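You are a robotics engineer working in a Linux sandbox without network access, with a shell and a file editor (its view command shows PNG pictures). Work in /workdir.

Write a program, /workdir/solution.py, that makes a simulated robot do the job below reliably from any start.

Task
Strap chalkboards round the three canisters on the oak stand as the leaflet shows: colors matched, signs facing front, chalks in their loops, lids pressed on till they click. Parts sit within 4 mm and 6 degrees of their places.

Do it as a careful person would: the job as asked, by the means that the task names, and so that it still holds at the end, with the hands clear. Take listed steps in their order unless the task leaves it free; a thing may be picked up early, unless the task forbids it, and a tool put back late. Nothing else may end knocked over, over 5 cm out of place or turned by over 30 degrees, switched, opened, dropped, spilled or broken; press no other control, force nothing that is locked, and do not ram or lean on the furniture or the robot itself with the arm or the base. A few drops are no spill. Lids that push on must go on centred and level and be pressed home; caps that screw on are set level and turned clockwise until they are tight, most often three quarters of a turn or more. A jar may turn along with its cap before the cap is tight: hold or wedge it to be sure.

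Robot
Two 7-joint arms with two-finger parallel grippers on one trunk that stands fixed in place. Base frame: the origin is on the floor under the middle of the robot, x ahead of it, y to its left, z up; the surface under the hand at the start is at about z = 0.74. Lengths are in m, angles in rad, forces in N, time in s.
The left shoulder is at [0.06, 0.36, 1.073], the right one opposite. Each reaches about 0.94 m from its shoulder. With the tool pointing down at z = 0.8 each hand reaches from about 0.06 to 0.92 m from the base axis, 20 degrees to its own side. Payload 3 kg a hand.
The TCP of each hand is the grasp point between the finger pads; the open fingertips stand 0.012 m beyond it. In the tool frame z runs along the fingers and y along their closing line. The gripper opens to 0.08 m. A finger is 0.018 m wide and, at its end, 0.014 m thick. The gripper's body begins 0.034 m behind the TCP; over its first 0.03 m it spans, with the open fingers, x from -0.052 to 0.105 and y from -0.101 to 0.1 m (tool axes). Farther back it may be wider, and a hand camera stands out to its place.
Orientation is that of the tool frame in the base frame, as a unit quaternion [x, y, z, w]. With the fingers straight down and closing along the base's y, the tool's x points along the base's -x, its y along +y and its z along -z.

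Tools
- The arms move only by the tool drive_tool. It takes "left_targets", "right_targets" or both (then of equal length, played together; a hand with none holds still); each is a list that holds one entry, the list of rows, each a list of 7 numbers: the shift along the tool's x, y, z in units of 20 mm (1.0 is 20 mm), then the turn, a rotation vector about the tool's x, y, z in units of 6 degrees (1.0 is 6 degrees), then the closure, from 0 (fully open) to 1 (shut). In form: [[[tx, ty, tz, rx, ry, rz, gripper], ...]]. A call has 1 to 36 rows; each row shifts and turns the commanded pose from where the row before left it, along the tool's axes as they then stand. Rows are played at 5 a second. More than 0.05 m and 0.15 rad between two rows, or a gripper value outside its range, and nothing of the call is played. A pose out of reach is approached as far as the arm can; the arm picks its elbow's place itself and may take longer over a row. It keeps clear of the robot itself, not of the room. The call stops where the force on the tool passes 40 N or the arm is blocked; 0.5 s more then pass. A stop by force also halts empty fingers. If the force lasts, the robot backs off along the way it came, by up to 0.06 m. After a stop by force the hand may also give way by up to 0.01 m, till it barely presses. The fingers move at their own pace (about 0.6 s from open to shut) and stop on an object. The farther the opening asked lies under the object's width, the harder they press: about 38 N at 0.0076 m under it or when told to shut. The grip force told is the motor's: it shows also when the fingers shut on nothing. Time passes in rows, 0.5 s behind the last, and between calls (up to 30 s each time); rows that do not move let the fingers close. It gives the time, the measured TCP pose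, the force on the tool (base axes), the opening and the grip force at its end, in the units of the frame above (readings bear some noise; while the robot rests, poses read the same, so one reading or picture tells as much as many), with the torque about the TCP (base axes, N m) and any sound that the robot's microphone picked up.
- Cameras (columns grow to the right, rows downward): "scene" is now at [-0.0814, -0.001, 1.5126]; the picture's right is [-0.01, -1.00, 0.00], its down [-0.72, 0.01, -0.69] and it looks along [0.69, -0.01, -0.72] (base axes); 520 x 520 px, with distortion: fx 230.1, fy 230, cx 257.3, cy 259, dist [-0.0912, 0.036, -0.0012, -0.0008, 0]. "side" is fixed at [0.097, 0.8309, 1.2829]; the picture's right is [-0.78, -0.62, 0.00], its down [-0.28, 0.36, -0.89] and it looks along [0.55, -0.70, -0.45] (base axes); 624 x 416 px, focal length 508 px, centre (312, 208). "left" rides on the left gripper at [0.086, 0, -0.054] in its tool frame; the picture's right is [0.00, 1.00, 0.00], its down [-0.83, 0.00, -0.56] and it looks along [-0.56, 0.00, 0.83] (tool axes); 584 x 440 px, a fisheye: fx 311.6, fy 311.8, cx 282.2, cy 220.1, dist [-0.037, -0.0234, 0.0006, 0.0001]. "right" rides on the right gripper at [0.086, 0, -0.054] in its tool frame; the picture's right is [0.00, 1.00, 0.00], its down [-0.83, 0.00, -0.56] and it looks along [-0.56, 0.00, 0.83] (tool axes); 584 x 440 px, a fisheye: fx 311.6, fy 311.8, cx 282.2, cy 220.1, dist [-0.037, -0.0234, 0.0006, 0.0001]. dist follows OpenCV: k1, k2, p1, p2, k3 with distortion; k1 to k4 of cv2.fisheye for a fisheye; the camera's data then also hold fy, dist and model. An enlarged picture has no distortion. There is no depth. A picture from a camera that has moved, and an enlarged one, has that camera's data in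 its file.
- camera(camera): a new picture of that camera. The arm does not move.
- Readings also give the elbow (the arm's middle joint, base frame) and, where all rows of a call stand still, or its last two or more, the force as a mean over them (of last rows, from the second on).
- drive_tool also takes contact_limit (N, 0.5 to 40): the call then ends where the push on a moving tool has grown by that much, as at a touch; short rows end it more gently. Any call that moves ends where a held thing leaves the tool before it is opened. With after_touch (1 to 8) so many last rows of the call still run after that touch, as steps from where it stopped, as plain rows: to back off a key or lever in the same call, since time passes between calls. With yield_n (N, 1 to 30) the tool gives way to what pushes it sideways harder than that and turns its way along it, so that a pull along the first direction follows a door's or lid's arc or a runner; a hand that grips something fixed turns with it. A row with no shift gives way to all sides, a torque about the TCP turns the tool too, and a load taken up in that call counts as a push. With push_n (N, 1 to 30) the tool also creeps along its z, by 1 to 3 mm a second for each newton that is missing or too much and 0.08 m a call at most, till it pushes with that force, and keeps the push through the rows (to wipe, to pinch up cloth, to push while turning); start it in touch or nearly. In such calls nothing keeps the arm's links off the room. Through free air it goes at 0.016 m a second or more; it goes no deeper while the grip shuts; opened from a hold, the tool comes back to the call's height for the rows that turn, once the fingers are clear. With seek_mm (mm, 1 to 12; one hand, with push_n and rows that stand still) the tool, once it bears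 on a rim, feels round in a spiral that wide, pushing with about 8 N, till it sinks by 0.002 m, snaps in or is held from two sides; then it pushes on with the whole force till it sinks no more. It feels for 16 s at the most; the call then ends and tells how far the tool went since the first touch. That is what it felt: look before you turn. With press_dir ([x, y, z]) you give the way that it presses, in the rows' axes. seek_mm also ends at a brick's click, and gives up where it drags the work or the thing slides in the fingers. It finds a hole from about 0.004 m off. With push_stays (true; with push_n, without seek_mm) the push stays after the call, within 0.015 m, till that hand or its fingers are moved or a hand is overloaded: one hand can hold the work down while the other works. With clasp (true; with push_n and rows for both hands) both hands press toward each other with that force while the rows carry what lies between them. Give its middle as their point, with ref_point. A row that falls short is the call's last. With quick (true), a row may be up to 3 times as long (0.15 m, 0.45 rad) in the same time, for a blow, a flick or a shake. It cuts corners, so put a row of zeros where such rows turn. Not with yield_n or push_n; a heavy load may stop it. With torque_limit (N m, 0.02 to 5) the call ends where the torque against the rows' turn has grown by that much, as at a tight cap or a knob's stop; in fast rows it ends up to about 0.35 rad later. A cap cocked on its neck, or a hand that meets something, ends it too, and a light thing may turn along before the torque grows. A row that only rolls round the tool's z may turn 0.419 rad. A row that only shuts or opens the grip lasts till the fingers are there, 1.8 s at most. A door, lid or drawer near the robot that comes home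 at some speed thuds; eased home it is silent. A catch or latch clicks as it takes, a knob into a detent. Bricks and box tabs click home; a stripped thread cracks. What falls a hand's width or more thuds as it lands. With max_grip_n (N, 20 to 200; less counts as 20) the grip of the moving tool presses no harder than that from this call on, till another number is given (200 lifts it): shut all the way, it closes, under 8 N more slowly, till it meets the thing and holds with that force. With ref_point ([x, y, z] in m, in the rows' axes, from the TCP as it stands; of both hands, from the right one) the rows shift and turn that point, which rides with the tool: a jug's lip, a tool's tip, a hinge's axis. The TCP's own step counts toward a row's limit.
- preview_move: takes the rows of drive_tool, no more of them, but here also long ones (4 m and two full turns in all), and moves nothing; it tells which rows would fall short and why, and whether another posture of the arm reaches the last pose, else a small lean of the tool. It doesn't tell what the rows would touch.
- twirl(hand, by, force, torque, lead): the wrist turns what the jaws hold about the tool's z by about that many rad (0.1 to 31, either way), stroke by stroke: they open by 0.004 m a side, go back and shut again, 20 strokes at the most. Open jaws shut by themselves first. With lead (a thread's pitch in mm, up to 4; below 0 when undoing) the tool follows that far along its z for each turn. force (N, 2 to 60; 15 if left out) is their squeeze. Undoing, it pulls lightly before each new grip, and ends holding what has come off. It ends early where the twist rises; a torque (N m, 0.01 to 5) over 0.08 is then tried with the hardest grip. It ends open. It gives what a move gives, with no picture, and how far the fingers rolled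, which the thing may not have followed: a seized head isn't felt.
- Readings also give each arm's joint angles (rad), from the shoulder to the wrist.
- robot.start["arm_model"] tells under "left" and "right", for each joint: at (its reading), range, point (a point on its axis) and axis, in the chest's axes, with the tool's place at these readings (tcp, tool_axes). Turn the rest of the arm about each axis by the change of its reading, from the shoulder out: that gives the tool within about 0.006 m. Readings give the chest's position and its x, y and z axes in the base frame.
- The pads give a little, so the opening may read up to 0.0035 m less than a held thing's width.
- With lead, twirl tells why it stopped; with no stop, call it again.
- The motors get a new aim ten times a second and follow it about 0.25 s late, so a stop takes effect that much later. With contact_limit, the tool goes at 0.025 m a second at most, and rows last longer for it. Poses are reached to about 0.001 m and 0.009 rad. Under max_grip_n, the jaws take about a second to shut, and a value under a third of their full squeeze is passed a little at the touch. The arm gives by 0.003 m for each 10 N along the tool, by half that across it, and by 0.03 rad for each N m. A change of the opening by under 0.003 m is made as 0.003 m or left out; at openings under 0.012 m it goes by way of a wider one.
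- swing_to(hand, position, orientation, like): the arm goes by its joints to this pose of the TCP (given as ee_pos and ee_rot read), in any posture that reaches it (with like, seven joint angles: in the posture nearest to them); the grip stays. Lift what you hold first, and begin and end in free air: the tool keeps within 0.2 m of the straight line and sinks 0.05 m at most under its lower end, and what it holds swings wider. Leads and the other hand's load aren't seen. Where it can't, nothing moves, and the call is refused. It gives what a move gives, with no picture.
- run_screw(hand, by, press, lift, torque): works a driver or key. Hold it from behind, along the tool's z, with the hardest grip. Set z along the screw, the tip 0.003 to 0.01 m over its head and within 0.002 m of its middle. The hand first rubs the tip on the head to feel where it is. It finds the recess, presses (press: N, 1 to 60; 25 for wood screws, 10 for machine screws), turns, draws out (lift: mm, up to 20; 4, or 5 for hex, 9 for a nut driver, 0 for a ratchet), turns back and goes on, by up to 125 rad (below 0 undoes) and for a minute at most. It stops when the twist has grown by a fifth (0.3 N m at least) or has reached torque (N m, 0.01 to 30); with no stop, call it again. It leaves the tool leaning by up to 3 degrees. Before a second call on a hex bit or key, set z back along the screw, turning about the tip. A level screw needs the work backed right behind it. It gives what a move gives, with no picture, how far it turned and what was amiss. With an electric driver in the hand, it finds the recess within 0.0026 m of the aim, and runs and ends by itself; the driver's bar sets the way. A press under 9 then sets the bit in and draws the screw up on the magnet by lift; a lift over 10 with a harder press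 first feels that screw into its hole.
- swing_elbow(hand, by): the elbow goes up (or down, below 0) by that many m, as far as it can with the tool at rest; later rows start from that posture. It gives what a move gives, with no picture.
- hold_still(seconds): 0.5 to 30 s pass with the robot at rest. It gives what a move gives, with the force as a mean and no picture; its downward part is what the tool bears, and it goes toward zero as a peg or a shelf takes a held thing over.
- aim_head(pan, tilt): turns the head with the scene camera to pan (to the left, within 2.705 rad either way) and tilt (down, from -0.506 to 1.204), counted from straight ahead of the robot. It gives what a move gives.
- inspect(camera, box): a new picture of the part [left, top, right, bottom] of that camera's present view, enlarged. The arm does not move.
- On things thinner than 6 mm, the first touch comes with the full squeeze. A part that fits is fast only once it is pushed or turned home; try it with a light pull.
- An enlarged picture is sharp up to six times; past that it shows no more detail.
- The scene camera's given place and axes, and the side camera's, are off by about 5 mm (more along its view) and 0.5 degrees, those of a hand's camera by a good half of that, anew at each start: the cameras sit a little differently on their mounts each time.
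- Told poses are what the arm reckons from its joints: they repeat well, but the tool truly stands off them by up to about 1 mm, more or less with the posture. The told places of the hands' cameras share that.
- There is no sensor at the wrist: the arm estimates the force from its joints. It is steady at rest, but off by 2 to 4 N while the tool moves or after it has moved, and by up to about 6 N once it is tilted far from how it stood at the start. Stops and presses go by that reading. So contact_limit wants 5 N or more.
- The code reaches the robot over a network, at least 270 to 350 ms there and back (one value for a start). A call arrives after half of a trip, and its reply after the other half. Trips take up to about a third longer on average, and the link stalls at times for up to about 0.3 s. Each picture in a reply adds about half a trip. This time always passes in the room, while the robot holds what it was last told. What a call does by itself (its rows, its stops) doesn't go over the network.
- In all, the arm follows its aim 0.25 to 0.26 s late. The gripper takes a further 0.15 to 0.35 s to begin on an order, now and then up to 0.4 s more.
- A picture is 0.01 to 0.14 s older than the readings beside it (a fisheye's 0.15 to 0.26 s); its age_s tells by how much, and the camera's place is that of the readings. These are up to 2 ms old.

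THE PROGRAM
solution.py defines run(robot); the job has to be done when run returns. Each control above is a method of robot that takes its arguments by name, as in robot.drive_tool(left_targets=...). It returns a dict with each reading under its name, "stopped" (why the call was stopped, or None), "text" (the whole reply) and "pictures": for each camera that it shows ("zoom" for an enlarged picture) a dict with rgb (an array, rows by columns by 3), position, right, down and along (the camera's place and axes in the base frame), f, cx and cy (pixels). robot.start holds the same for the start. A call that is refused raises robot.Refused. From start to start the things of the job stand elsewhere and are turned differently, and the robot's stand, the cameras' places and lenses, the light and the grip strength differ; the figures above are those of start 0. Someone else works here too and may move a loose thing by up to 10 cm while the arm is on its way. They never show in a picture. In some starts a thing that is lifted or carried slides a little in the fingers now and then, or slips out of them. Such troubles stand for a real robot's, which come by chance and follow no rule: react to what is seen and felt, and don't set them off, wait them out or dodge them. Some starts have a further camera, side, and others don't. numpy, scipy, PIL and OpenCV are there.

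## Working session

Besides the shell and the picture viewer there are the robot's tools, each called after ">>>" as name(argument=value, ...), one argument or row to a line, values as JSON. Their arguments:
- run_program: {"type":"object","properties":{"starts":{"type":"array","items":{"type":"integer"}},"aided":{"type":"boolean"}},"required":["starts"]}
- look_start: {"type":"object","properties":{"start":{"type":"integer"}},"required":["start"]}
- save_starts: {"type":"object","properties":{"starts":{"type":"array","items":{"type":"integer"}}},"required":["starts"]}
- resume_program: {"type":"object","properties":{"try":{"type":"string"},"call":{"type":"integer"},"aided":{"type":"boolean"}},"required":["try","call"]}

Start 0 reads:
t: 0.0
left_ee_pos: [0.5273, 0.3089, 1.0305]
left_ee_rot: [0.001, 1.0, 0.0, 0.0]
left_contact_force: [0.0, 0.0, 0.0]
left_torque: [0.0, 0.0, 0.0]
left_finger_gap: 0.08
left_grip_force: 0.1
left_joint angles: [0.026, -0.183, 0.082, 2.388, 0.017, 0.935, 0.094]
left_elbow: [0.0829, 0.353, 1.3989]
right_ee_pos: [0.4817, -0.201, 0.9815]
right_ee_rot: [0.0, 1.0, 0.0, 0.0]
right_contact_force: [0.0, 0.0, 0.0]
right_torque: [0.0, 0.0, 0.0]
right_finger_gap: 0.08
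right_grip_force: 0.1
right_joint angles: [0.26, -0.162, 0.101, 2.508, 0.023, 0.796, 0.344]
right_elbow: [0.0871, -0.344, 1.398]
chest position: [-0.0001, -0.0, 1.0728]
chest axes: [[1.0, 0.0, 0.0], [0.0, 1.0, 0.0], [0.0, 0.0, 1.0]]
head pan, tilt: [-0.012, 0.808]
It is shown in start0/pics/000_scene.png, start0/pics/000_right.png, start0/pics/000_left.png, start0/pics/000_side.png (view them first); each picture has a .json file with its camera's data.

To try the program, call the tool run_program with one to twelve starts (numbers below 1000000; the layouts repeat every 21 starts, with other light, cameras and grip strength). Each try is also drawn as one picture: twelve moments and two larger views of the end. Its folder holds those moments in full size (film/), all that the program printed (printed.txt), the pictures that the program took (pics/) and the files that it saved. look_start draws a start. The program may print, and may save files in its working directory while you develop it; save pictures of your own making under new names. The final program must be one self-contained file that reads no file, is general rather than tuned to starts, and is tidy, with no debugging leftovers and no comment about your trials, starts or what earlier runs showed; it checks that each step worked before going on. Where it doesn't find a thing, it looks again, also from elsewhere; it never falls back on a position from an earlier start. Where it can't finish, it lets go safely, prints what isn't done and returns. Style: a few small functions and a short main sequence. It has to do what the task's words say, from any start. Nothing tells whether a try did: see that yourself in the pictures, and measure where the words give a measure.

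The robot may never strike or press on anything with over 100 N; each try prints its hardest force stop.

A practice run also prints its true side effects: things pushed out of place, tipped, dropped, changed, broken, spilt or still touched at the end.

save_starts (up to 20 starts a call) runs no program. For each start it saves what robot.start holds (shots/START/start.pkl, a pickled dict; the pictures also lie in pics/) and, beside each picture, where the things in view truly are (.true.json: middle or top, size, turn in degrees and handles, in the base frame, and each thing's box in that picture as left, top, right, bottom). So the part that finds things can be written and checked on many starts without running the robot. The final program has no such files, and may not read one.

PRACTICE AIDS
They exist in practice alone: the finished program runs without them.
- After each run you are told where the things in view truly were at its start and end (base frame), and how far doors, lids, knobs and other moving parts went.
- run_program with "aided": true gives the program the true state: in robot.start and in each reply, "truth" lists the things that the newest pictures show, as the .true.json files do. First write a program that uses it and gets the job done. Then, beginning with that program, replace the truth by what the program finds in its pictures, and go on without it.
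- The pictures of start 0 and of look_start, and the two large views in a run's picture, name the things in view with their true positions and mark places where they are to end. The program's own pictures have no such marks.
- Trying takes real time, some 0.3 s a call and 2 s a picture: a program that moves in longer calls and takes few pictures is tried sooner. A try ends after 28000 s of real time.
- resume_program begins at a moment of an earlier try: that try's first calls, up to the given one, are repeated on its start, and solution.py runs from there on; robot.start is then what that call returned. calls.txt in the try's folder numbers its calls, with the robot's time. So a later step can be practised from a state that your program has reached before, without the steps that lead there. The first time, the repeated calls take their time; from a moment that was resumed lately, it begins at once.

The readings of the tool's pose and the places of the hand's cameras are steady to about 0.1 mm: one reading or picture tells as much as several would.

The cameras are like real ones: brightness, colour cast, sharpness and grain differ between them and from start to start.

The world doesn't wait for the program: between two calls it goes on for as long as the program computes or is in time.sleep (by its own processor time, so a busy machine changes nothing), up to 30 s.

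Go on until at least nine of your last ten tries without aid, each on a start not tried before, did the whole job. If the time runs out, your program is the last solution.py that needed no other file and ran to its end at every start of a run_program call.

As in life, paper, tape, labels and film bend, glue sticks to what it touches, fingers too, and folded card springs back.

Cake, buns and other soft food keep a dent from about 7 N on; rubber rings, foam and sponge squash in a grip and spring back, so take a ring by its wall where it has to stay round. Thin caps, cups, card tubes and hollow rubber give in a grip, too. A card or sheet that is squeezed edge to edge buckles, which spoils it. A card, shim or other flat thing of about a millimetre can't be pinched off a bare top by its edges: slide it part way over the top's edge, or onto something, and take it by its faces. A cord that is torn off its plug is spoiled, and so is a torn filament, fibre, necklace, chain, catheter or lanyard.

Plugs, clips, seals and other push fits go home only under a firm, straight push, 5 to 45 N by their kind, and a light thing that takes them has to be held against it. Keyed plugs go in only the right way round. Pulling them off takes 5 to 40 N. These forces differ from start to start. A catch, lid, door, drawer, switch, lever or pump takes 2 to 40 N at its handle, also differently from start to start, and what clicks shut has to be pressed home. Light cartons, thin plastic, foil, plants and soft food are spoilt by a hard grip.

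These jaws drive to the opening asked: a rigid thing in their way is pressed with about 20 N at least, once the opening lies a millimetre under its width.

```bash
cd /workdir; ls -laR . | head -60; cat start0/pics/*.json; nproc; free -g; python3 -V
```

```text
.:
total 16
drwxr-xr-x  4 agent agent 4096 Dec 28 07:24 .
drwxr-xr-x 22 root  root  4096 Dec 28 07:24 ..
drwxr-xr-x  2 agent agent 4096 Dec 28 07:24 pics
drwxr-xr-x  3 agent agent 4096 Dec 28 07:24 start0

./pics:
total 8
drwxr-xr-x 2 agent agent 4096 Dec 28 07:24 .
drwxr-xr-x 4 agent agent 4096 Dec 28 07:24 ..

./start0:
total 12
drwxr-xr-x 3 agent agent 4096 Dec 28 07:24 .
drwxr-xr-x 4 agent agent 4096 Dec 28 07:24 ..
drwxr-xr-x 2 agent agent 4096 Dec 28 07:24 pics

./start0/pics:
total 1564
drwxr-xr-x 2 agent agent   4096 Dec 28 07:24 .
drwxr-xr-x 3 agent agent   4096 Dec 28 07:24 ..
-rw-r--r-- 1 agent agent    267 Jan  1  1970 000_left.json
-rw-r--r-- 1 agent agent 390486 Jan  1  1970 000_left.png
-rw-r--r-- 1 agent agent    273 Jan  1  1970 000_right.json
-rw-r--r-- 1 agent agent 405353 Jan  1  1970 000_right.png
-rw-r--r-- 1 agent agent    277 Jan  1  1970 000_scene.json
-rw-r--r-- 1 agent agent 380053 Jan  1  1970 000_scene.png
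-rw-r--r-- 1 agent agent    197 Jan  1  1970 000_side.json
-rw-r--r-- 1 agent agent 394239 Jan  1  1970 000_side.png
{"position": [0.441, 0.3082, 1.0846], "right": [-0.0, 1.0, -0.0005], "down": [0.827, 0.0003, 0.5622], "along": [0.5622, -0.0004, -0.827], "f": 311.6, "cx": 282.2, "cy": 220.1, "fy": 311.8, "dist": [-0.037, -0.0234, 0.0006, 0.0001], "model": "fisheye", "age_s": 0.179}{"position": [0.3945, -0.2015, 1.0358], "right": [-0.0014, 1.0, -0.001], "down": [0.8271, 0.0018, 0.5621], "along": [0.5621, -0.0001, -0.8271], "f": 311.6, "cx": 282.2, "cy": 220.1, "fy": 311.8, "dist": [-0.037, -0.0234, 0.0006, 0.0001], "model": "fisheye", "age_s": 0.175}{"position": [-0.0814, -0.001, 1.5126], "right": [-0.0116, -0.9999, 0.0], "down": [-0.7235, 0.0084, -0.6903], "along": [0.6902, -0.008, -0.7235], "f": 230.1, "cx": 257.3, "cy": 259.0, "fy": 230.0, "dist": [-0.0912, 0.036, -0.0012, -0.0008, 0], "model": "radial", "age_s": 0.03}{"position": [0.097, 0.8309, 1.2829], "right": [-0.7838, -0.621, 0.0], "down": [-0.2818, 0.3557, -0.8911], "along": [0.5534, -0.6984, -0.4538], "f": 508.2, "cx": 312.0, "cy": 208.0, "age_s": 0.041}2
               total        used        free      shared  buff/cache   available
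Mem:               3           0           3           0           0           3
Swap:              0           0           0
Python 3.13.15
```

View /workdir/start0/pics/000_scene.png

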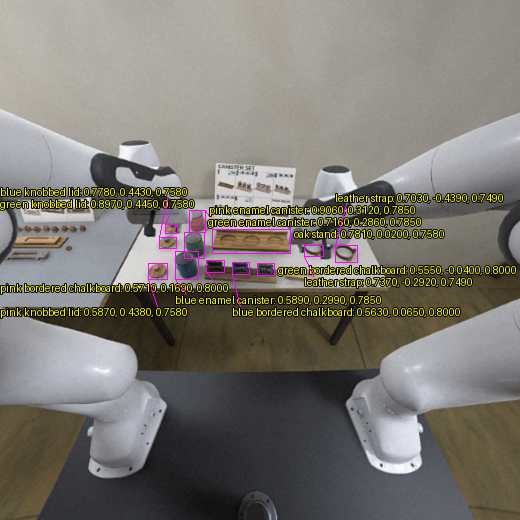

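View /workdir/start0/pics/000_right.png

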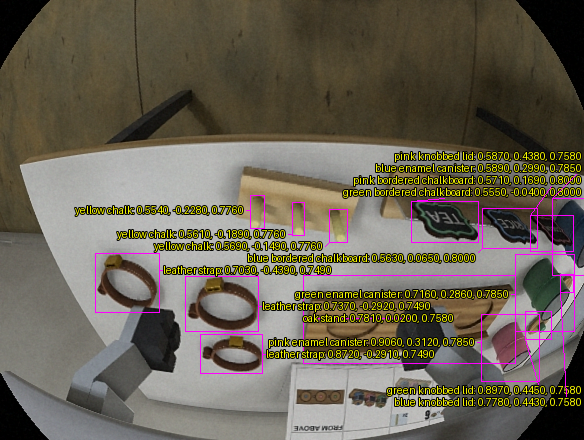

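View /workdir/start0/pics/000_left.png

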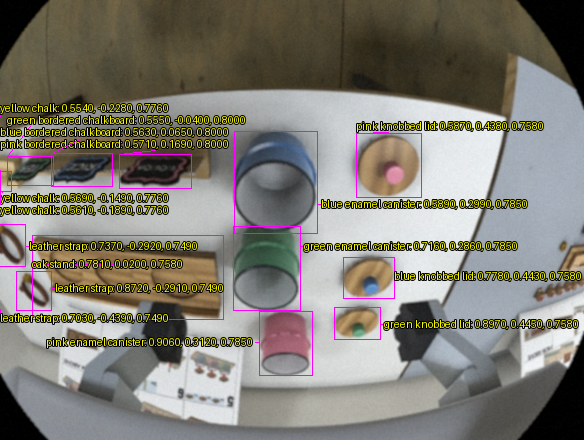

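View /workdir/start0/pics/000_side.png

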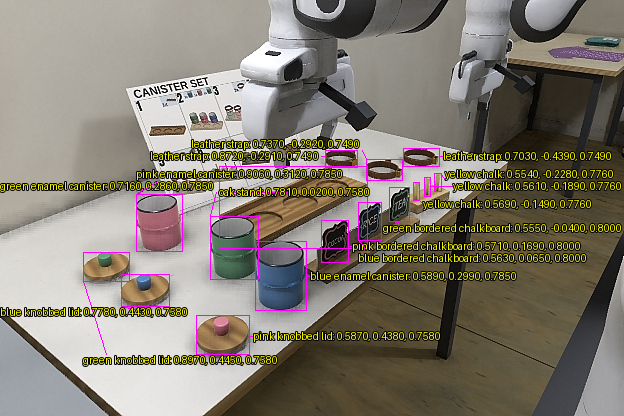

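>>> save_starts(
  starts=[0,1,2,3,4,5,6,7,8,9,10,11,12,13,14,15,16,17,18,19],
)

```text
shots/0: start.pkl, pics/000_scene.true.json, pics/000_right.true.json, pics/000_left.true.json, pics/000_side.true.json
shots/1: start.pkl, pics/000_scene.true.json, pics/000_right.true.json, pics/000_left.true.json, pics/000_side.true.json
shots/2: start.pkl, pics/000_scene.true.json, pics/000_right.true.json, pics/000_left.true.json, pics/000_side.true.json
shots/3: start.pkl, pics/000_scene.true.json, pics/000_right.true.json, pics/000_left.true.json, pics/000_side.true.json
shots/4: start.pkl, pics/000_scene.true.json, pics/000_right.true.json, pics/000_left.true.json, pics/000_side.true.json
shots/5: start.pkl, pics/000_scene.true.json, pics/000_right.true.json, pics/000_left.true.json, pics/000_side.true.json
shots/6: start.pkl, pics/000_scene.true.json, pics/000_right.true.json, pics/000_left.true.json, pics/000_side.true.json
shots/7: start.pkl, pics/000_scene.true.json, pics/000_right.true.json, pics/000_left.true.json, pics/000_side.true.json
shots/8: start.pkl, pics/000_scene.true.json, pics/000_right.true.json, pics/000_left.true.json, pics/000_side.true.json
shots/9: start.pkl, pics/000_scene.true.json, pics/000_right.true.json, pics/000_left.true.json, pics/000_side.true.json
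shots/10: start.pkl, pics/000_scene.true.json, pics/000_right.true.json, pics/000_left.true.json, pics/000_side.true.json
shots/11: start.pkl, pics/000_scene.true.json, pics/000_right.true.json, pics/000_left.true.json, pics/000_side.true.json
shots/12: start.pkl, pics/000_scene.true.json, pics/000_right.true.json, pics/000_left.true.json, pics/000_side.true.json
shots/13: start.pkl, pics/000_scene.true.json, pics/000_right.true.json, pics/000_left.true.json, pics/000_side.true.json
shots/14: start.pkl, pics/000_scene.true.json, pics/000_right.true.json, pics/000_left.true.json, pics/000_side.true.json
shots/15: start.pkl, pics/000_scene.true.json, pics/000_right.true.json, pics/000_left.true.json, pics/000_side.true.json
shots/16: start.pkl, pics/000_scene.true.json, pics/000_right.true.json, pics/000_left.true.json, pics/000_side.true.json
shots/17: start.pkl, pics/000_scene.true.json, pics/000_right.true.json, pics/000_left.true.json, pics/000_side.true.json
shots/18: start.pkl, pics/000_scene.true.json, pics/000_right.true.json, pics/000_left.true.json, pics/000_side.true.json
shots/19: start.pkl, pics/000_scene.true.json, pics/000_right.true.json, pics/000_left.true.json, pics/000_side.true.json
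```

```bash
cd /workdir; ls shots/0 shots/0/pics; cat shots/0/pics/*scene.true.json; python3 -c "
import pickle
d=pickle.load(open('shots/0/start.pkl','rb'))
for k,v in d.items():
    if k=='pictures':
        for c,p in v.items(): print(c,{a:(b if a!='rgb' else b.shape) for a,b in p.items()})
    else: print(k,v)
"
```

```text
shots/0:
pics
start.pkl

shots/0/pics:
000_left.json
000_left.png
000_left.true.json
000_right.json
000_right.png
000_right.true.json
000_scene.json
000_scene.png
000_scene.true.json
000_side.json
000_side.png
000_side.true.json
{"time_s": 0.0, "things": [{"name": "oak stand", "centre": [0.781, 0.02, 0.758], "size": [0.372, 0.12, 0.036], "yaw": -93.0, "tilt": 0, "foot_top_z": [0.74, 0.776], "box": [212, 229, 290, 253]}, {"name": "green enamel canister", "centre": [0.716, 0.286, 0.785], "size": [0.089, 0.089, 0.09], "yaw": -95.0, "tilt": 0, "foot_top_z": [0.74, 0.83], "box": [184, 232, 204, 258]}, {"name": "leather strap", "centre": [0.872, -0.291, 0.749], "size": [0.106, 0.098, 0.018], "yaw": -96.0, "tilt": 0, "foot_top_z": [0.74, 0.758]}, {"name": "green bordered chalkboard", "centre": [0.555, -0.04, 0.8], "size": [0.069, 0.01, 0.069], "yaw": -95.0, "tilt": 1, "foot_top_z": [0.766, 0.834], "box": [257, 263, 274, 275]}, {"name": "yellow chalk", "centre": [0.569, -0.149, 0.776], "size": [0.01, 0.01, 0.062], "yaw": -101.0, "tilt": 0, "foot_top_z": [0.745, 0.807]}, {"name": "pink enamel canister", "centre": [0.906, 0.312, 0.785], "size": [0.089, 0.089, 0.09], "yaw": -89.0, "tilt": 0, "foot_top_z": [0.74, 0.83], "box": [189, 210, 205, 232]}, {"name": "leather strap", "centre": [0.737, -0.292, 0.749], "size": [0.106, 0.098, 0.018], "yaw": -77.0, "tilt": 0, "foot_top_z": [0.74, 0.758], "box": [304, 245, 323, 256]}, {"name": "pink bordered chalkboard",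 "centre": [0.571, 0.169, 0.8], "size": [0.074, 0.01, 0.074], "yaw": -95.0, "tilt": 1, "foot_top_z": [0.763, 0.837], "box": [206, 260, 224, 272]}, {"name": "yellow chalk", "centre": [0.561, -0.189, 0.776], "size": [0.01, 0.01, 0.062], "yaw": -101.0, "tilt": 0, "foot_top_z": [0.745, 0.807]}, {"name": "blue enamel canister", "centre": [0.589, 0.299, 0.785], "size": [0.089, 0.089, 0.09], "yaw": -86.0, "tilt": 0, "foot_top_z": [0.74, 0.83], "box": [175, 251, 198, 279]}, {"name": "leather strap", "centre": [0.703, -0.439, 0.749], "size": [0.106, 0.098, 0.018], "yaw": -79.0, "tilt": 0, "foot_top_z": [0.74, 0.758], "box": [335, 245, 357, 262]}, {"name": "blue bordered chalkboard", "centre": [0.563, 0.065, 0.8], "size": [0.071, 0.01, 0.071], "yaw": -95.0, "tilt": 1, "foot_top_z": [0.764, 0.836], "box": [232, 262, 249, 274]}, {"name": "yellow chalk", "centre": [0.554, -0.228, 0.776], "size": [0.01, 0.01, 0.062], "yaw": -101.0, "tilt": 0, "foot_top_z": [0.745, 0.807]}, {"name": "green knobbed lid", "centre": [0.897, 0.445, 0.758], "size": [0.081, 0.081, 0.036], "yaw": -13.0, "tilt": 0, "foot_top_z": [0.74, 0.776], "box": [165, 224, 177, 233]}, {"name": "pink knobbed lid", "centre": [0.587, 0.438, 0.758], "size": [0.081, 0.081, 0.036], "yaw": 2.0, "tilt": 0, "foot_top_z": [0.74, 0.776], "box": [148, 263, 167, 279]}, {"name": "blue knobbed lid", "centre": [0.778, 0.443, 0.758], "size": [0.081, 0.081, 0.036], "yaw": -11.0, "tilt": 0, "foot_top_z": [0.74, 0.776], "box": [159, 237, 176, 248]}]}stopped None
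text t: 0.0
left_ee_pos: [0.5273, 0.3089, 1.0305]
left_ee_rot: [0.001, 1.0, 0.0, 0.0]
left_contact_force: [0.0, 0.0, 0.0]
left_torque: [0.0, 0.0, 0.0]
left_finger_gap: 0.08
left_grip_force: 0.1
left_joint angles: [0.026, -0.183, 0.082, 2.388, 0.017, 0.935, 0.094]
left_elbow: [0.0829, 0.353, 1.3989]
right_ee_pos: [0.4817, -0.201, 0.9815]
right_ee_rot: [0.0, 1.0, 0.0, 0.0]
right_contact_force: [0.0, 0.0, 0.0]
right_torque: [0.0, 0.0, 0.0]
right_finger_gap: 0.08
right_grip_force: 0.1
right_joint angles: [0.26, -0.162, 0.101, 2.508, 0.023, 0.796, 0.344]
right_elbow: [0.0871, -0.344, 1.398]
chest position: [-0.0001, -0.0, 1.0728]
chest axes: [[1.0, 0.0, 0.0], [0.0, 1.0, 0.0], [0.0, 0.0, 1.0]]
head pan, tilt: [-0.012, 0.808]
t 0.0
left_ee_pos [0.5273, 0.3089, 1.0305]
left_ee_rot [0.001, 1.0, 0.0, 0.0]
left_contact_force [0.0, 0.0, 0.0]
left_torque [0.0, 0.0, 0.0]
left_finger_gap 0.08
left_grip_force 0.1
left_joint angles [0.026, -0.183, 0.082, 2.388, 0.017, 0.935, 0.094]
left_elbow [0.0829, 0.353, 1.3989]
right_ee_pos [0.4817, -0.201, 0.9815]
right_ee_rot [0.0, 1.0, 0.0, 0.0]
right_contact_force [0.0, 0.0, 0.0]
right_torque [0.0, 0.0, 0.0]
right_finger_gap 0.08
right_grip_force 0.1
right_joint angles [0.26, -0.162, 0.101, 2.508, 0.023, 0.796, 0.344]
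right_elbow [0.0871, -0.344, 1.398]
chest position [-0.0001, -0.0, 1.0728]
chest axes [[1.0, 0.0, 0.0], [0.0, 1.0, 0.0], [0.0, 0.0, 1.0]]
head pan, tilt [-0.012, 0.808]
scene {'position': array([-8.1400e-02, -1.0000e-03,  1.5126e+00]), 'right': array([-0.0116, -0.9999,  0.    ]), 'down': array([-0.7235,  0.0084, -0.6903]), 'along': array([ 0.6902, -0.008 , -0.7235]), 'f': 230.1, 'cx': 257.3, 'cy': 259.0, 'fy': 230.0, 'dist': array([-0.0912,  0.036 , -0.0012, -0.0008,  0.    ]), 'model': 'radial', 'age_s': 0.03, 'rgb': (520, 520, 3)}
right {'position': array([ 0.3945, -0.2015,  1.0358]), 'right': array([-0.0014,  1.    , -0.001 ]), 'down': array([0.8271, 0.0018, 0.5621]), 'along': array([ 5.621e-01, -1.000e-04, -8.271e-01]), 'f': 311.6, 'cx': 282.2, 'cy': 220.1, 'fy': 311.8, 'dist': array([-0.037 , -0.0234,  0.0006,  0.0001]), 'model': 'fisheye', 'age_s': 0.175, 'rgb': (440, 584, 3)}
left {'position': array([0.441 , 0.3082, 1.0846]), 'right': array([-0.e+00,  1.e+00, -5.e-04]), 'down': array([8.270e-01, 3.000e-04, 5.622e-01]), 'along': array([ 5.622e-01, -4.000e-04, -8.270e-01]), 'f': 311.6, 'cx': 282.2, 'cy': 220.1, 'fy': 311.8, 'dist': array([-0.037 , -0.0234,  0.0006,  0.0001]), 'model': 'fisheye', 'age_s': 0.179, 'rgb': (440, 584, 3)}
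side {'position': array([0.097 , 0.8309, 1.2829]), 'right': array([-0.7838, -0.621 ,  0.    ]), 'down': array([-0.2818,  0.3557, -0.8911]), 'along': array([ 0.5534, -0.6984, -0.4538]), 'f': 508.2, 'cx': 312.0, 'cy': 208.0, 'age_s': 0.041, 'rgb': (416, 624, 3)}
arm_model {'left': {'at': [0.02531, -0.18256, 0.08221, 2.38726, 0.0178, 0.93637, 0.0946], 'range': [[-2.86234, 2.86234], [-1.72788, 1.72788], [-2.86234, 2.86234], [0.10472, 3.03687], [-2.86234, 2.86234], [-0.57596, 3.12414], [-3.64774, 2.07694]], 'point': [[0.06, 0.36, 0.0], [0.06, 0.36, 0.0], [0.0027, 0.3615, 0.3108], [0.0833, 0.3526, 0.3257], [0.4397, 0.3171, 0.1645], [0.4397, 0.3171, 0.1645], [0.5273, 0.3087, 0.0575]], 'axis': [[0.0, 0.0, -1.0], [0.0254, 0.9997, 0.0], [0.1814, -0.0046, -0.9834], [0.106, 0.9943, 0.0149], [-0.8017, 0.0766, 0.5927], [0.0955, 0.9954, 0.0006], [0.0, -0.0006, 1.0]], 'slides': [False, False, False, False, False, False, False], 'tcp': [0.5273, 0.3088, -0.0425], 'tool_axes': [[-1.0, 0.001, 0.0], [0.001, 1.0, 0.0006], [0.0, 0.0006, -1.0]]}, 'right': {'at': [0.2597, -0.16284, 0.10105, 2.50751, 0.02286, 0.79622, 0.34348], 'range': [[-2.86234, 2.86234], [-1.72788, 1.72788], [-2.86234, 2.86234], [0.10472, 3.03687], [-2.86234, 2.86234], [-0.57596, 3.12414], [-3.64774, 2.07694]], 'point': [[0.06, -0.36, 0.0], [0.06, -0.36, 0.0], [0.0105, -0.3732, 0.3118], [0.0866, -0.3443, 0.3251], [0.3988, -0.2307, 0.1155], [0.3988, -0.2307, 0.1155], [0.4816, -0.2011, 0.0085]], 'axis': [[0.0, 0.0, 1.0], [-0.2568, 0.9665, 0.0], [-0.1566, -0.0416, 0.9868], [-0.3516, 0.936, -0.0163], [0.673, 0.2406, -0.6994], [-0.3366, 0.9416, 0.0], [0.0001, 0.0001, -1.0]], 'slides': [False, False, False, False, False, False, False], 'tcp': [0.4817, -0.2011, -0.0915], 'tool_axes': [[-1.0, 0.0001, -0.0001], [0.0001, 1.0, 0.0001],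 [0.0001, 0.0001, -1.0]]}}
```

```bash
cd /workdir; cat > summ.py <<'E'
import json,glob,pickle
for s in range(21):
    try: d=pickle.load(open(f'shots/{s}/start.pkl','rb'))
    except: continue
    th={}
    for f in glob.glob(f'shots/{s}/pics/*.true.json'):
        for t in json.load(open(f))['things']:
            th[(t['name'],tuple(t['centre']))]=t
    print('---',s,list(d['pictures']),d['left_ee_pos'],d['right_ee_pos'],d['chest position'],d['head pan, tilt'])
    for k in sorted(th):
        t=th[k]
        print('  ',t['name'],t['centre'],t['size'],t['yaw'],t['tilt'],t['foot_top_z'], {a:b for a,b in t.items() if a not in('name','centre','size','yaw','tilt','foot_top_z','box')})
E
python3 summ.py | head -120
```

```text
--- 0 ['scene', 'right', 'left', 'side'] [0.5273, 0.3089, 1.0305] [0.4817, -0.201, 0.9815] [-0.0001, -0.0, 1.0728] [-0.012, 0.808]
   blue bordered chalkboard [0.563, 0.065, 0.8] [0.071, 0.01, 0.071] -95.0 1 [0.764, 0.836] {}
   blue enamel canister [0.589, 0.299, 0.785] [0.089, 0.089, 0.09] -86.0 0 [0.74, 0.83] {}
   blue knobbed lid [0.778, 0.443, 0.758] [0.081, 0.081, 0.036] -11.0 0 [0.74, 0.776] {}
   green bordered chalkboard [0.555, -0.04, 0.8] [0.069, 0.01, 0.069] -95.0 1 [0.766, 0.834] {}
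   green enamel canister [0.716, 0.286, 0.785] [0.089, 0.089, 0.09] -95.0 0 [0.74, 0.83] {}
   green knobbed lid [0.897, 0.445, 0.758] [0.081, 0.081, 0.036] -13.0 0 [0.74, 0.776] {}
   leather strap [0.703, -0.439, 0.749] [0.106, 0.098, 0.018] -79.0 0 [0.74, 0.758] {}
   leather strap [0.737, -0.292, 0.749] [0.106, 0.098, 0.018] -77.0 0 [0.74, 0.758] {}
   leather strap [0.872, -0.291, 0.749] [0.106, 0.098, 0.018] -96.0 0 [0.74, 0.758] {}
   oak stand [0.781, 0.02, 0.758] [0.372, 0.12, 0.036] -93.0 0 [0.74, 0.776] {}
   pink bordered chalkboard [0.571, 0.169, 0.8] [0.074, 0.01, 0.074] -95.0 1 [0.763, 0.837] {}
   pink enamel canister [0.906, 0.312, 0.785] [0.089, 0.089, 0.09] -89.0 0 [0.74, 0.83] {}
   pink knobbed lid [0.587, 0.438, 0.758] [0.081, 0.081, 0.036] 2.0 0 [0.74, 0.776] {}
   yellow chalk [0.554, -0.228, 0.776] [0.01, 0.01, 0.062] -101.0 0 [0.745, 0.807] {}
   yellow chalk [0.561, -0.189, 0.776] [0.01, 0.01, 0.062] -101.0 0 [0.745, 0.807] {}
   yellow chalk [0.569, -0.149, 0.776] [0.01, 0.01, 0.062] -101.0 0 [0.745, 0.807] {}
--- 1 ['scene', 'right', 'left', 'side'] [0.6132, 0.3119, 0.9976] [0.5846, -0.1932, 1.0019] [-0.0, -0.0, 1.073] [-0.024, 0.929]
   blue bordered chalkboard [0.651, 0.067, 0.8] [0.071, 0.01, 0.071] -95.0 1 [0.764, 0.836] {}
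   blue enamel canister [0.597, 0.297, 0.785] [0.089, 0.089, 0.09] -106.0 0 [0.74, 0.83] {}
   blue knobbed lid [0.718, 0.443, 0.758] [0.081, 0.081, 0.036] 17.0 0 [0.74, 0.776] {}
   green bordered chalkboard [0.642, -0.038, 0.8] [0.069, 0.01, 0.069] -95.0 1 [0.766, 0.834] {}
   green enamel canister [0.715, 0.302, 0.785] [0.089, 0.089, 0.09] -92.0 0 [0.74, 0.83] {}
   green knobbed lid [0.854, 0.458, 0.758] [0.081, 0.081, 0.036] 11.0 0 [0.74, 0.776] {}
   leather strap [0.637, -0.383, 0.749] [0.106, 0.098, 0.018] -102.0 0 [0.74, 0.758] {}
   leather strap [0.785, -0.307, 0.749] [0.106, 0.098, 0.018] -102.0 0 [0.74, 0.758] {}
   leather strap [0.932, -0.268, 0.749] [0.106, 0.098, 0.018] -121.0 0 [0.74, 0.758] {}
   oak stand [0.8, 0.019, 0.758] [0.372, 0.12, 0.036] -97.0 0 [0.74, 0.776] {}
   pink bordered chalkboard [0.66, 0.172, 0.8] [0.074, 0.01, 0.074] -95.0 1 [0.763, 0.837] {}
   pink enamel canister [0.825, 0.293, 0.785] [0.089, 0.089, 0.09] -89.0 0 [0.74, 0.83] {}
   pink knobbed lid [0.59, 0.449, 0.758] [0.081, 0.081, 0.036] -6.0 0 [0.74, 0.776] {}
   yellow chalk [0.578, -0.229, 0.776] [0.01, 0.01, 0.062] -90.0 0 [0.745, 0.807] {}
   yellow chalk [0.578, -0.189, 0.776] [0.01, 0.01, 0.062] -90.0 0 [0.745, 0.807] {}
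   yellow chalk [0.578, -0.149, 0.776] [0.01, 0.01, 0.062] -90.0 0 [0.745, 0.807] {}
--- 2 ['scene', 'right', 'left', 'side'] [0.6076, 0.0398, 1.084] [0.4797, -0.3677, 1.0574] [0.0, 0.0, 1.073] [-0.052, 0.775]
   blue bordered chalkboard [0.634, -0.153, 0.8] [0.071, 0.01, 0.071] -87.0 1 [0.764, 0.836] {}
   blue enamel canister [0.576, 0.102, 0.785] [0.089, 0.089, 0.09] -111.0 0 [0.74, 0.83] {}
   blue knobbed lid [0.728, 0.215, 0.758] [0.081, 0.081, 0.036] 8.0 0 [0.74, 0.776] {}
   green bordered chalkboard [0.639, -0.258, 0.8] [0.069, 0.01, 0.069] -87.0 1 [0.766, 0.834] {}
   green enamel canister [0.713, 0.102, 0.785] [0.089, 0.089, 0.09] -86.0 0 [0.74, 0.83] {}
   green knobbed lid [0.836, 0.243, 0.758] [0.081, 0.081, 0.036] 97.0 0 [0.74, 0.776] {}
   leather strap [0.681, -0.46, 0.749] [0.106, 0.098, 0.018] -97.0 0 [0.74, 0.758] {}
   leather strap [0.708, -0.65, 0.749] [0.106, 0.098, 0.018] -90.0 0 [0.74, 0.758] {}
   leather strap [0.81, -0.492, 0.749] [0.106, 0.098, 0.018] -93.0 0 [0.74, 0.758] {}
   oak stand [0.791, -0.169, 0.758] [0.372, 0.12, 0.036] -97.0 0 [0.74, 0.776] {}
   pink bordered chalkboard [0.629, -0.048, 0.8] [0.074, 0.01, 0.074] -87.0 1 [0.763, 0.837] {}
   pink enamel canister [0.875, 0.105, 0.785] [0.089, 0.089, 0.09] -105.0 0 [0.74, 0.83] {}
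   pink knobbed lid [0.596, 0.281, 0.758] [0.081, 0.081, 0.036] 78.0 0 [0.74, 0.776] {}
   yellow chalk [0.551, -0.367, 0.776] [0.01, 0.01, 0.062] -77.0 0 [0.745, 0.807] {}
   yellow chalk [0.56, -0.406, 0.776] [0.01, 0.01, 0.062] -77.0 0 [0.745, 0.807] {}
   yellow chalk [0.569, -0.445, 0.776] [0.01, 0.01, 0.062] -77.0 0 [0.745, 0.807] {}
--- 3 ['scene', 'right', 'left', 'side'] [0.4978, 0.2533, 0.9913] [0.5535, -0.1864, 0.989] [-0.0001, 0.0001, 1.0729] [0.005, 0.651]
   blue bordered chalkboard [0.549, 0.02, 0.8] [0.071, 0.01, 0.071] -79.0 1 [0.764, 0.836] {}
   blue enamel canister [0.529, 0.246, 0.785] [0.089, 0.089, 0.09] -84.0 0 [0.74, 0.83] {}
   blue knobbed lid [0.675, 0.387, 0.758] [0.081, 0.081, 0.036] 36.0 0 [0.74, 0.776] {}
   green bordered chalkboard [0.569, -0.083, 0.8] [0.069, 0.01, 0.069] -79.0 1 [0.766, 0.834] {}
   green enamel canister [0.654, 0.254, 0.785] [0.089, 0.089, 0.09] -94.0 0 [0.74, 0.83] {}
   green knobbed lid [0.801, 0.397, 0.758] [0.081, 0.081, 0.036] -22.0 0 [0.74, 0.776] {}
   leather strap [0.541, -0.448, 0.749] [0.106, 0.098, 0.018] -90.0 0 [0.74, 0.758] {}
   leather strap [0.696, -0.313, 0.749] [0.106, 0.098, 0.018] -104.0 0 [0.74, 0.758] {}
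   leather strap [0.827, -0.296, 0.749] [0.106, 0.098, 0.018] -97.0 0 [0.74, 0.758] {}
   oak stand [0.735, -0.014, 0.758] [0.372, 0.12, 0.036] -98.0 0 [0.74, 0.776] {}
   pink bordered chalkboard [0.53, 0.124, 0.8] [0.074, 0.01, 0.074] -79.0 1 [0.763, 0.837] {}
   pink enamel canister [0.768, 0.249, 0.785] [0.089, 0.089, 0.09] -97.0 0 [0.74, 0.83] {}
   pink knobbed lid [0.539, 0.405, 0.758] [0.081, 0.081, 0.036] 117.0 0 [0.74, 0.776] {}
   yellow chalk [0.501, -0.313, 0.776] [0.01, 0.01, 0.062] -106.0 0 [0.745, 0.807] {}
   yellow chalk [0.512, -0.275, 0.776] [0.01, 0.01, 0.062] -106.0 0 [0.745, 0.807] {}
   yellow chalk [0.523, -0.237, 0.776] [0.01, 0.01, 0.062] -106.0 0 [0.745, 0.807] {}
--- 4 ['scene', 'right', 'left', 'side'] [0.6519, 0.1687, 1.0097] [0.5248, -0.2582, 1.052] [0.0001, 0.0001, 1.0729] [-0.075, 0.791]
   blue bordered chalkboard [0.585, -0.031, 0.8] [0.071, 0.01, 0.071] -95.0 1 [0.764, 0.836] {}
   blue enamel canister [0.55, 0.212, 0.785] [0.089, 0.089, 0.09] -90.0 0 [0.74, 0.83] {}
   blue knobbed lid [0.669, 0.366, 0.758] [0.081, 0.081, 0.036] -9.0 0 [0.74, 0.776] {}
   green bordered chalkboard [0.575, -0.136, 0.8] [0.069, 0.01, 0.069] -95.0 1 [0.766, 0.834] {}
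   green enamel canister [0.655, 0.188, 0.785] [0.089, 0.089, 0.09] -90.0 0 [0.74, 0.83] {}
   green knobbed lid [0.783, 0.343, 0.758] [0.081, 0.081, 0.036] 2.0 0 [0.74, 0.776] {}
   leather strap [0.546, -0.442, 0.749] [0.106, 0.098, 0.018] -65.0 0 [0.74, 0.758] {}
   leather strap [0.726, -0.339, 0.749] [0.106, 0.098, 0.018] -96.0 0 [0.74, 0.758] {}
   leather strap [0.893, -0.349, 0.749] [0.106, 0.098, 0.018] -76.0 0 [0.74, 0.758] {}
   oak stand [0.776, -0.073, 0.758] [0.372, 0.12, 0.036] -89.0 0 [0.74, 0.776] {}
   pink bordered chalkboard [0.595, 0.073, 0.8] [0.074, 0.01, 0.074] -95.0 1 [0.763, 0.837] {}
   pink enamel canister [0.778, 0.192, 0.785] [0.089, 0.089, 0.09] 146.0 0 [0.74, 0.83] {}
   pink knobbed lid [0.551, 0.349, 0.758] [0.081, 0.081, 0.036] 5.0 0 [0.74, 0.776] {}
   yellow chalk [0.494, -0.312, 0.776] [0.01, 0.01, 0.062] -93.0 0 [0.745, 0.807] {}
   yellow chalk [0.496, -0.272, 0.776] [0.01, 0.01, 0.062] -93.0 0 [0.745, 0.807] {}
   yellow chalk [0.498, -0.232, 0.776] [0.01, 0.01, 0.062] -93.0 0 [0.745, 0.807] {}
--- 5 ['scene', 'right', 'left', 'side'] [0.5967, 0.2405, 1.0123] [0.4715, -0.2595, 0.9953] [-0.0001, -0.0001, 1.073] [-0.168, 0.925]
   blue bordered chalkboard [0.652, -0.033, 0.8] [0.071, 0.01, 0.071] -94.0 1 [0.764, 0.836] {}
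   blue enamel canister [0.585, 0.188, 0.785] [0.089, 0.089, 0.09] -90.0 0 [0.74, 0.83] {}
   blue knobbed lid [0.705, 0.316, 0.758] [0.081, 0.081, 0.036] 4.0 0 [0.74, 0.776] {}
   green bordered chalkboard [0.646, -0.138, 0.8] [0.069, 0.01, 0.069] -94.0 1 [0.766, 0.834] {}
   green enamel canister [0.695, 0.189, 0.785] [0.089, 0.089, 0.09] -93.0 0 [0.74, 0.83] {}
   green knobbed lid [0.869, 0.349, 0.758] [0.081, 0.081, 0.036] 0.0 0 [0.74, 0.776] {}
   leather strap [0.613, -0.506, 0.749] [0.106, 0.098, 0.018] -109.0 0 [0.74, 0.758] {}
   leather strap [0.713, -0.375, 0.749] [0.106, 0.098, 0.018] -109.0 0 [0.74, 0.758] {}
   leather strap [0.862, -0.342, 0.749] [0.106, 0.098, 0.018] -21.0 0 [0.74, 0.758] {}
   oak stand [0.803, -0.06, 0.758] [0.372, 0.12, 0.036] -89.0 0 [0.74, 0.776] {}
   pink bordered chalkboard [0.659, 0.072, 0.8] [0.074, 0.01, 0.074] -94.0 1 [0.763, 0.837] {}
   pink enamel canister [0.806, 0.19, 0.785] [0.089, 0.089, 0.09] -90.0 0 [0.74, 0.83] {}
   pink knobbed lid [0.573, 0.31, 0.758] [0.081, 0.081, 0.036] 94.0 0 [0.74, 0.776] {}
   yellow chalk [0.556, -0.275, 0.776] [0.01, 0.01, 0.062] -85.0 0 [0.745, 0.807] {}
   yellow chalk [0.559, -0.315, 0.776] [0.01, 0.01, 0.062] -85.0 0 [0.745, 0.807] {}
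   yellow chalk [0.562, -0.355, 0.776] [0.01, 0.01, 0.062] -85.0 0 [0.745, 0.807] {}
--- 6 ['scene', 'right', 'left', 'side'] [0.5991, 0.1818, 1.0446] [0.4996, -0.3236, 1.0053] [0.0, 0.0001, 1.0729] [-0.063, 0.731]
   blue bordered chalkboard [0.499, -0.037, 0.8] [0.071, 0.01, 0.071] -90.0 1 [0.764, 0.836] {}
   blue enamel canister [0.535, 0.186, 0.785] [0.089, 0.089, 0.09] -90.0 0 [0.74, 0.83] {}
   blue knobbed lid [0.665, 0.316, 0.758] [0.081, 0.081, 0.036] -24.0 0 [0.74, 0.776] {}
   green bordered chalkboard [0.5, -0.142, 0.8] [0.069, 0.01, 0.069] -90.0 1 [0.766, 0.834] {}
   green enamel canister [0.657, 0.197, 0.785] [0.089, 0.089, 0.09] -95.0 0 [0.74, 0.83] {}
   green knobbed lid [0.835, 0.321, 0.758] [0.081, 0.081, 0.036] -31.0 0 [0.74, 0.776] {}
   leather strap [0.584, -0.508, 0.749] [0.106, 0.098, 0.018] -58.0 0 [0.74, 0.758] {}
   leather strap [0.736, -0.423, 0.749] [0.106, 0.098, 0.018] -111.0 0 [0.74, 0.758] {}
   leather strap [0.905, -0.341, 0.749] [0.106, 0.098, 0.018] -106.0 0 [0.74, 0.758] {}
   oak stand [0.722, -0.084, 0.758] [0.372, 0.12, 0.036] -103.0 0 [0.74, 0.776] {}
   pink bordered chalkboard [0.499, 0.068, 0.8] [0.074, 0.01, 0.074] -90.0 1 [0.763, 0.837] {}
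   pink enamel canister [0.771, 0.19, 0.785] [0.089, 0.089, 0.09] -88.0 0 [0.74, 0.83] {}
   pink knobbed lid [0.537, 0.345, 0.758] [0.081, 0.081, 0.036] 0.0 0 [0.74, 0.776] {}
   yellow chalk [0.513, -0.239, 0.776] [0.01, 0.01, 0.062] -83.0 0 [0.745, 0.807] {}
   yellow chalk [0.517, -0.279, 0.776] [0.01, 0.01, 0.062] -83.0 0 [0.745, 0.807] {}
   yellow chalk [0.522, -0.319, 0.776] [0.01, 0.01, 0.062] -83.0 0 [0.745, 0.807] {}
--- 7 ['scene', 'right', 'left', 'side'] [0.5062, 0.307, 1.0413] [0.6216, -0.1631, 1.0222] [0.0, 0.0001, 1.0729] [-0.016, 0.948]Traceback (most recent call last):
  File "/workdir/summ.py", line 12, in <module>
    print('  ',t['name'],t['centre'],t['size'],t['yaw'],t['tilt'],t['foot_top_z'], {a:b for a,b in t.items() if a not in('name','centre','size','yaw','tilt','foot_top_z','box')})
    ~~~~~^^^^^^^^^^^^^^^^^^^^^^^^^^^^^^^^^^^^^^^^^^^^^^^^^^^^^^^^^^^^^^^^^^^^^^^^^^^^^^^^^^^^^^^^^^^^^^^^^^^^^^^^^^^^^^^^^^^^^^^^^^^^^^^^^^^^^^^^^^^^^^^^^^^^^^^^^^^^^^^^^^^^^^^^^
BrokenPipeError: [Errno 32] Broken pipe
```

```bash
cd /workdir; python3 -c "
from PIL import Image
W=Image.new('RGB',(624*3,416*3))
for i in range(9):
    W.paste(Image.open(f'shots/{i+1}/pics/000_side.png'),(624*(i%3),416*(i//3)))
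W.save('/tmp/a.png')
"
```

```text
(no output)
```

View /tmp/a.png

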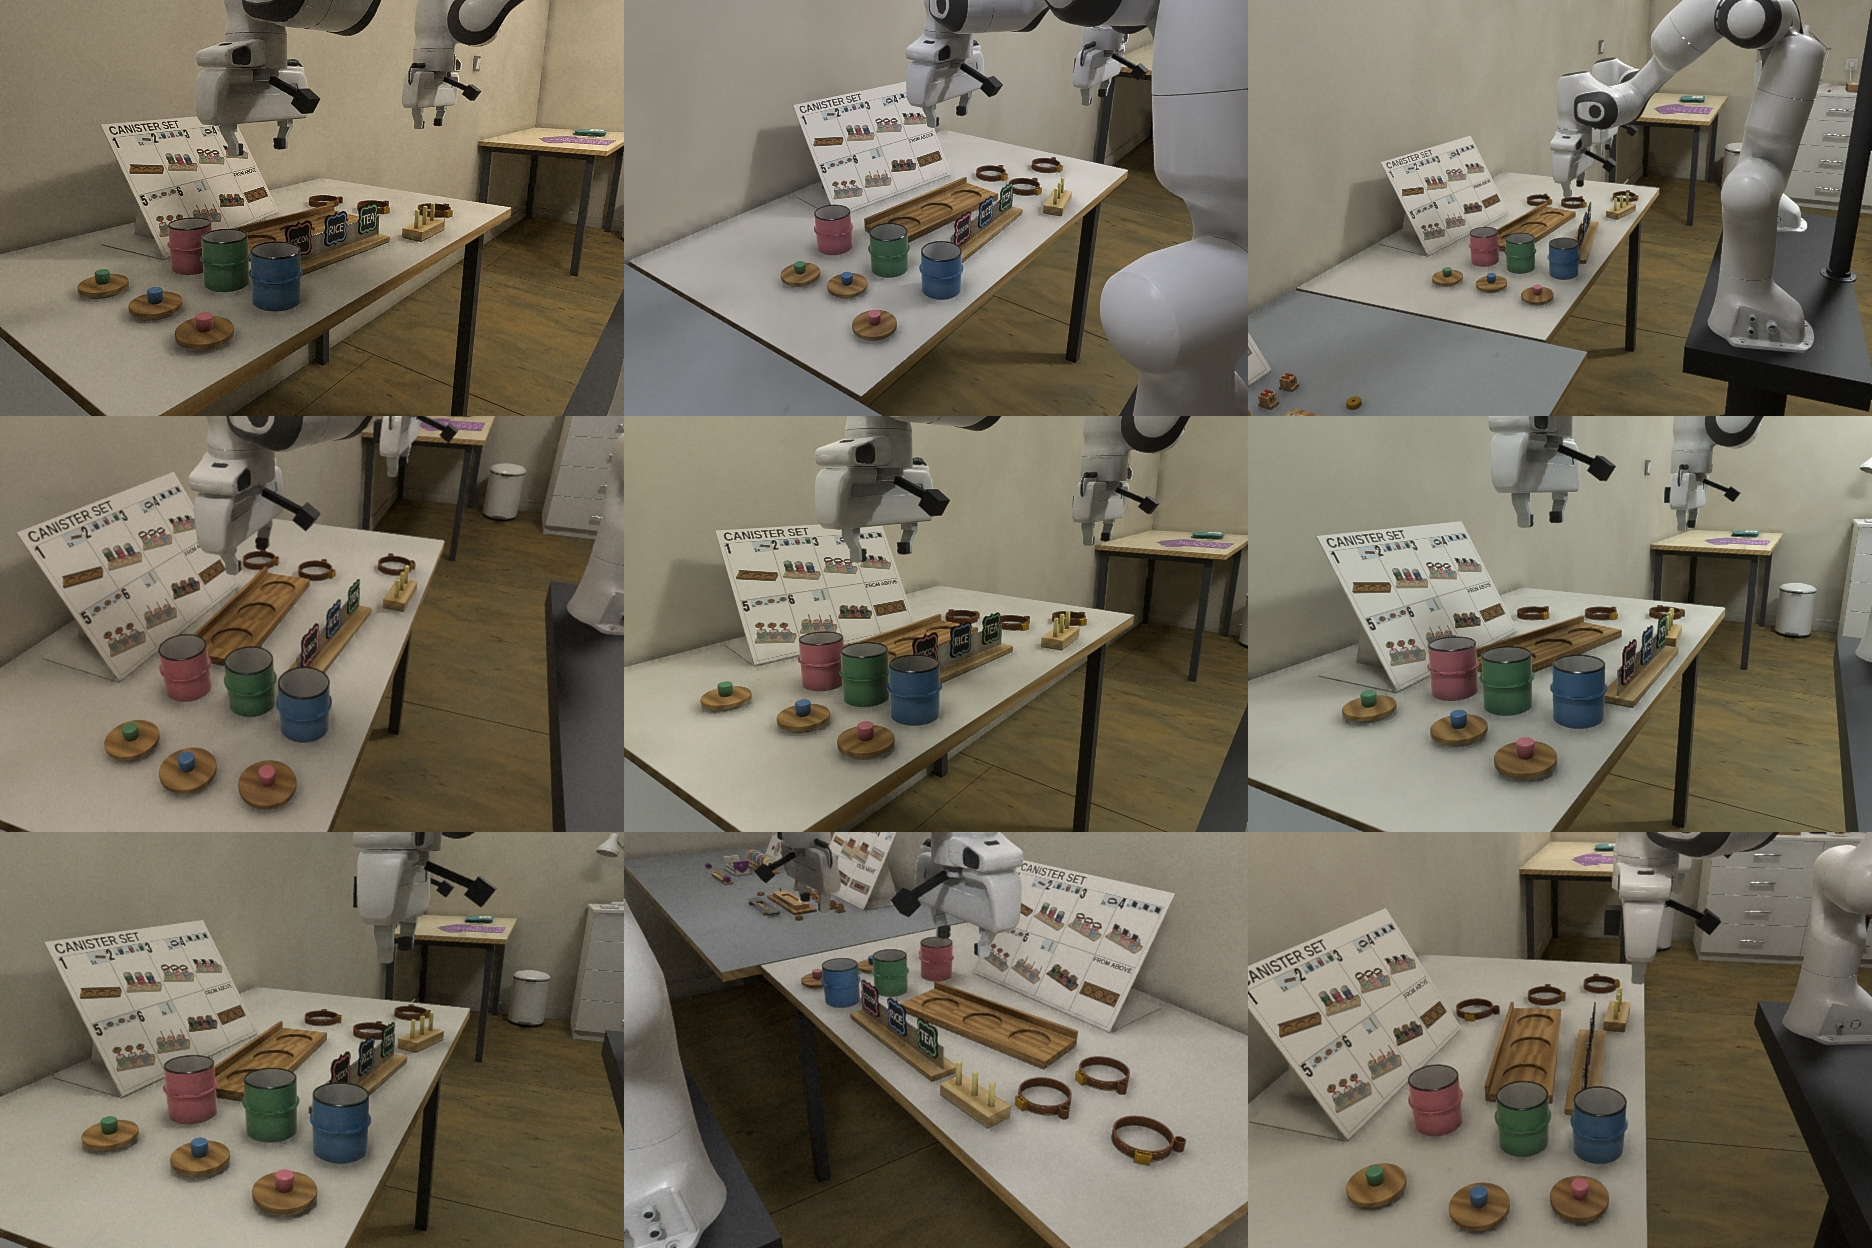

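```bash
cd /workdir; cat > solution.py <<'E'
import numpy as np
from PIL import Image
from scipy.spatial.transform import Rotation as Rot

def project(p, pts):
    pts=np.atleast_2d(pts)-p['position']
    x,y,z=pts@p['right'],pts@p['down'],pts@p['along']
    a,b=x/z,y/z
    d=p.get('dist'); 
    if p.get('model')=='fisheye':
        r=np.hypot(a,b); th=np.arctan2(np.hypot(x,y),z)
        s=th*(1+d[0]*th**2+d[1]*th**4+d[2]*th**6+d[3]*th**8)/np.maximum(np.hypot(x,y),1e-9)
        a,b=x*s,y*s
    elif d is not None:
        r2=a*a+b*b; k=1+d[0]*r2+d[1]*r2*r2
        a,b=a*k+2*d[2]*a*b+d[3]*(r2+2*a*a), b*k+d[2]*(r2+2*b*b)+2*d[3]*a*b
    return np.c_[p['cx']+p['f']*a,p['cy']+p.get('fy',p['f'])*b]

def run(robot):
    s=robot.start
    print(s.keys())
    r=robot.inspect(camera='scene',box=[210,155,300,215])
    print(r['text'], r['pictures'].keys(), {k:(v if k!='rgb' else v.shape) for k,v in r['pictures']['zoom'].items()})
    r=robot.inspect(camera='side',box=[120,60,290,220])
    r=robot.inspect(camera='side',box=[310,130,460,270])
    def go(hand,pos,R,r):
        p0=np.array(r[hand+'_ee_pos']); R0=Rot.from_quat(r[hand+'_ee_rot'])
        dv=(R0.inv()*R).as_rotvec()
        n=int(max(1,np.ceil(np.linalg.norm(pos-p0)/0.04),np.ceil(np.linalg.norm(dv)/0.12)))
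        rows=[]
        for i in range(n):
            Ri=R0*Rot.from_rotvec(dv*i/n)
            rows.append(list(Ri.inv().apply((pos-p0)/n)/0.02)+list(dv/n/np.radians(6))+[0])
        r=robot.drive_tool(**{hand+'_targets':[[[float(a) for a in row] for row in rows]]})
        print(r['text']); print(r['pictures'].keys()); print('aim',pos,R.as_quat())
        return r
    down=Rot.from_quat([0,1,0,0])
    r=s
    r=go('right',np.array([0.72,-0.05,1.0]),Rot.from_euler('y',-30,degrees=True)*down,r)
    r2=robot.camera(camera='right')
    print(r2['text'])
    p=r2['pictures']['right']
    for q in ([0.98,-0.06,0.9],[0.98,0.06,0.9],[0.95,-0.06,0.8],[0.95,0.06,0.8]):
        u=project(p,np.array(q))[0]
        robot.inspect(camera='right',box=[int(u[0]-70),int(u[1]-55),int(u[0]+70),int(u[1]+55)])
E
```

```text
(no output)
```

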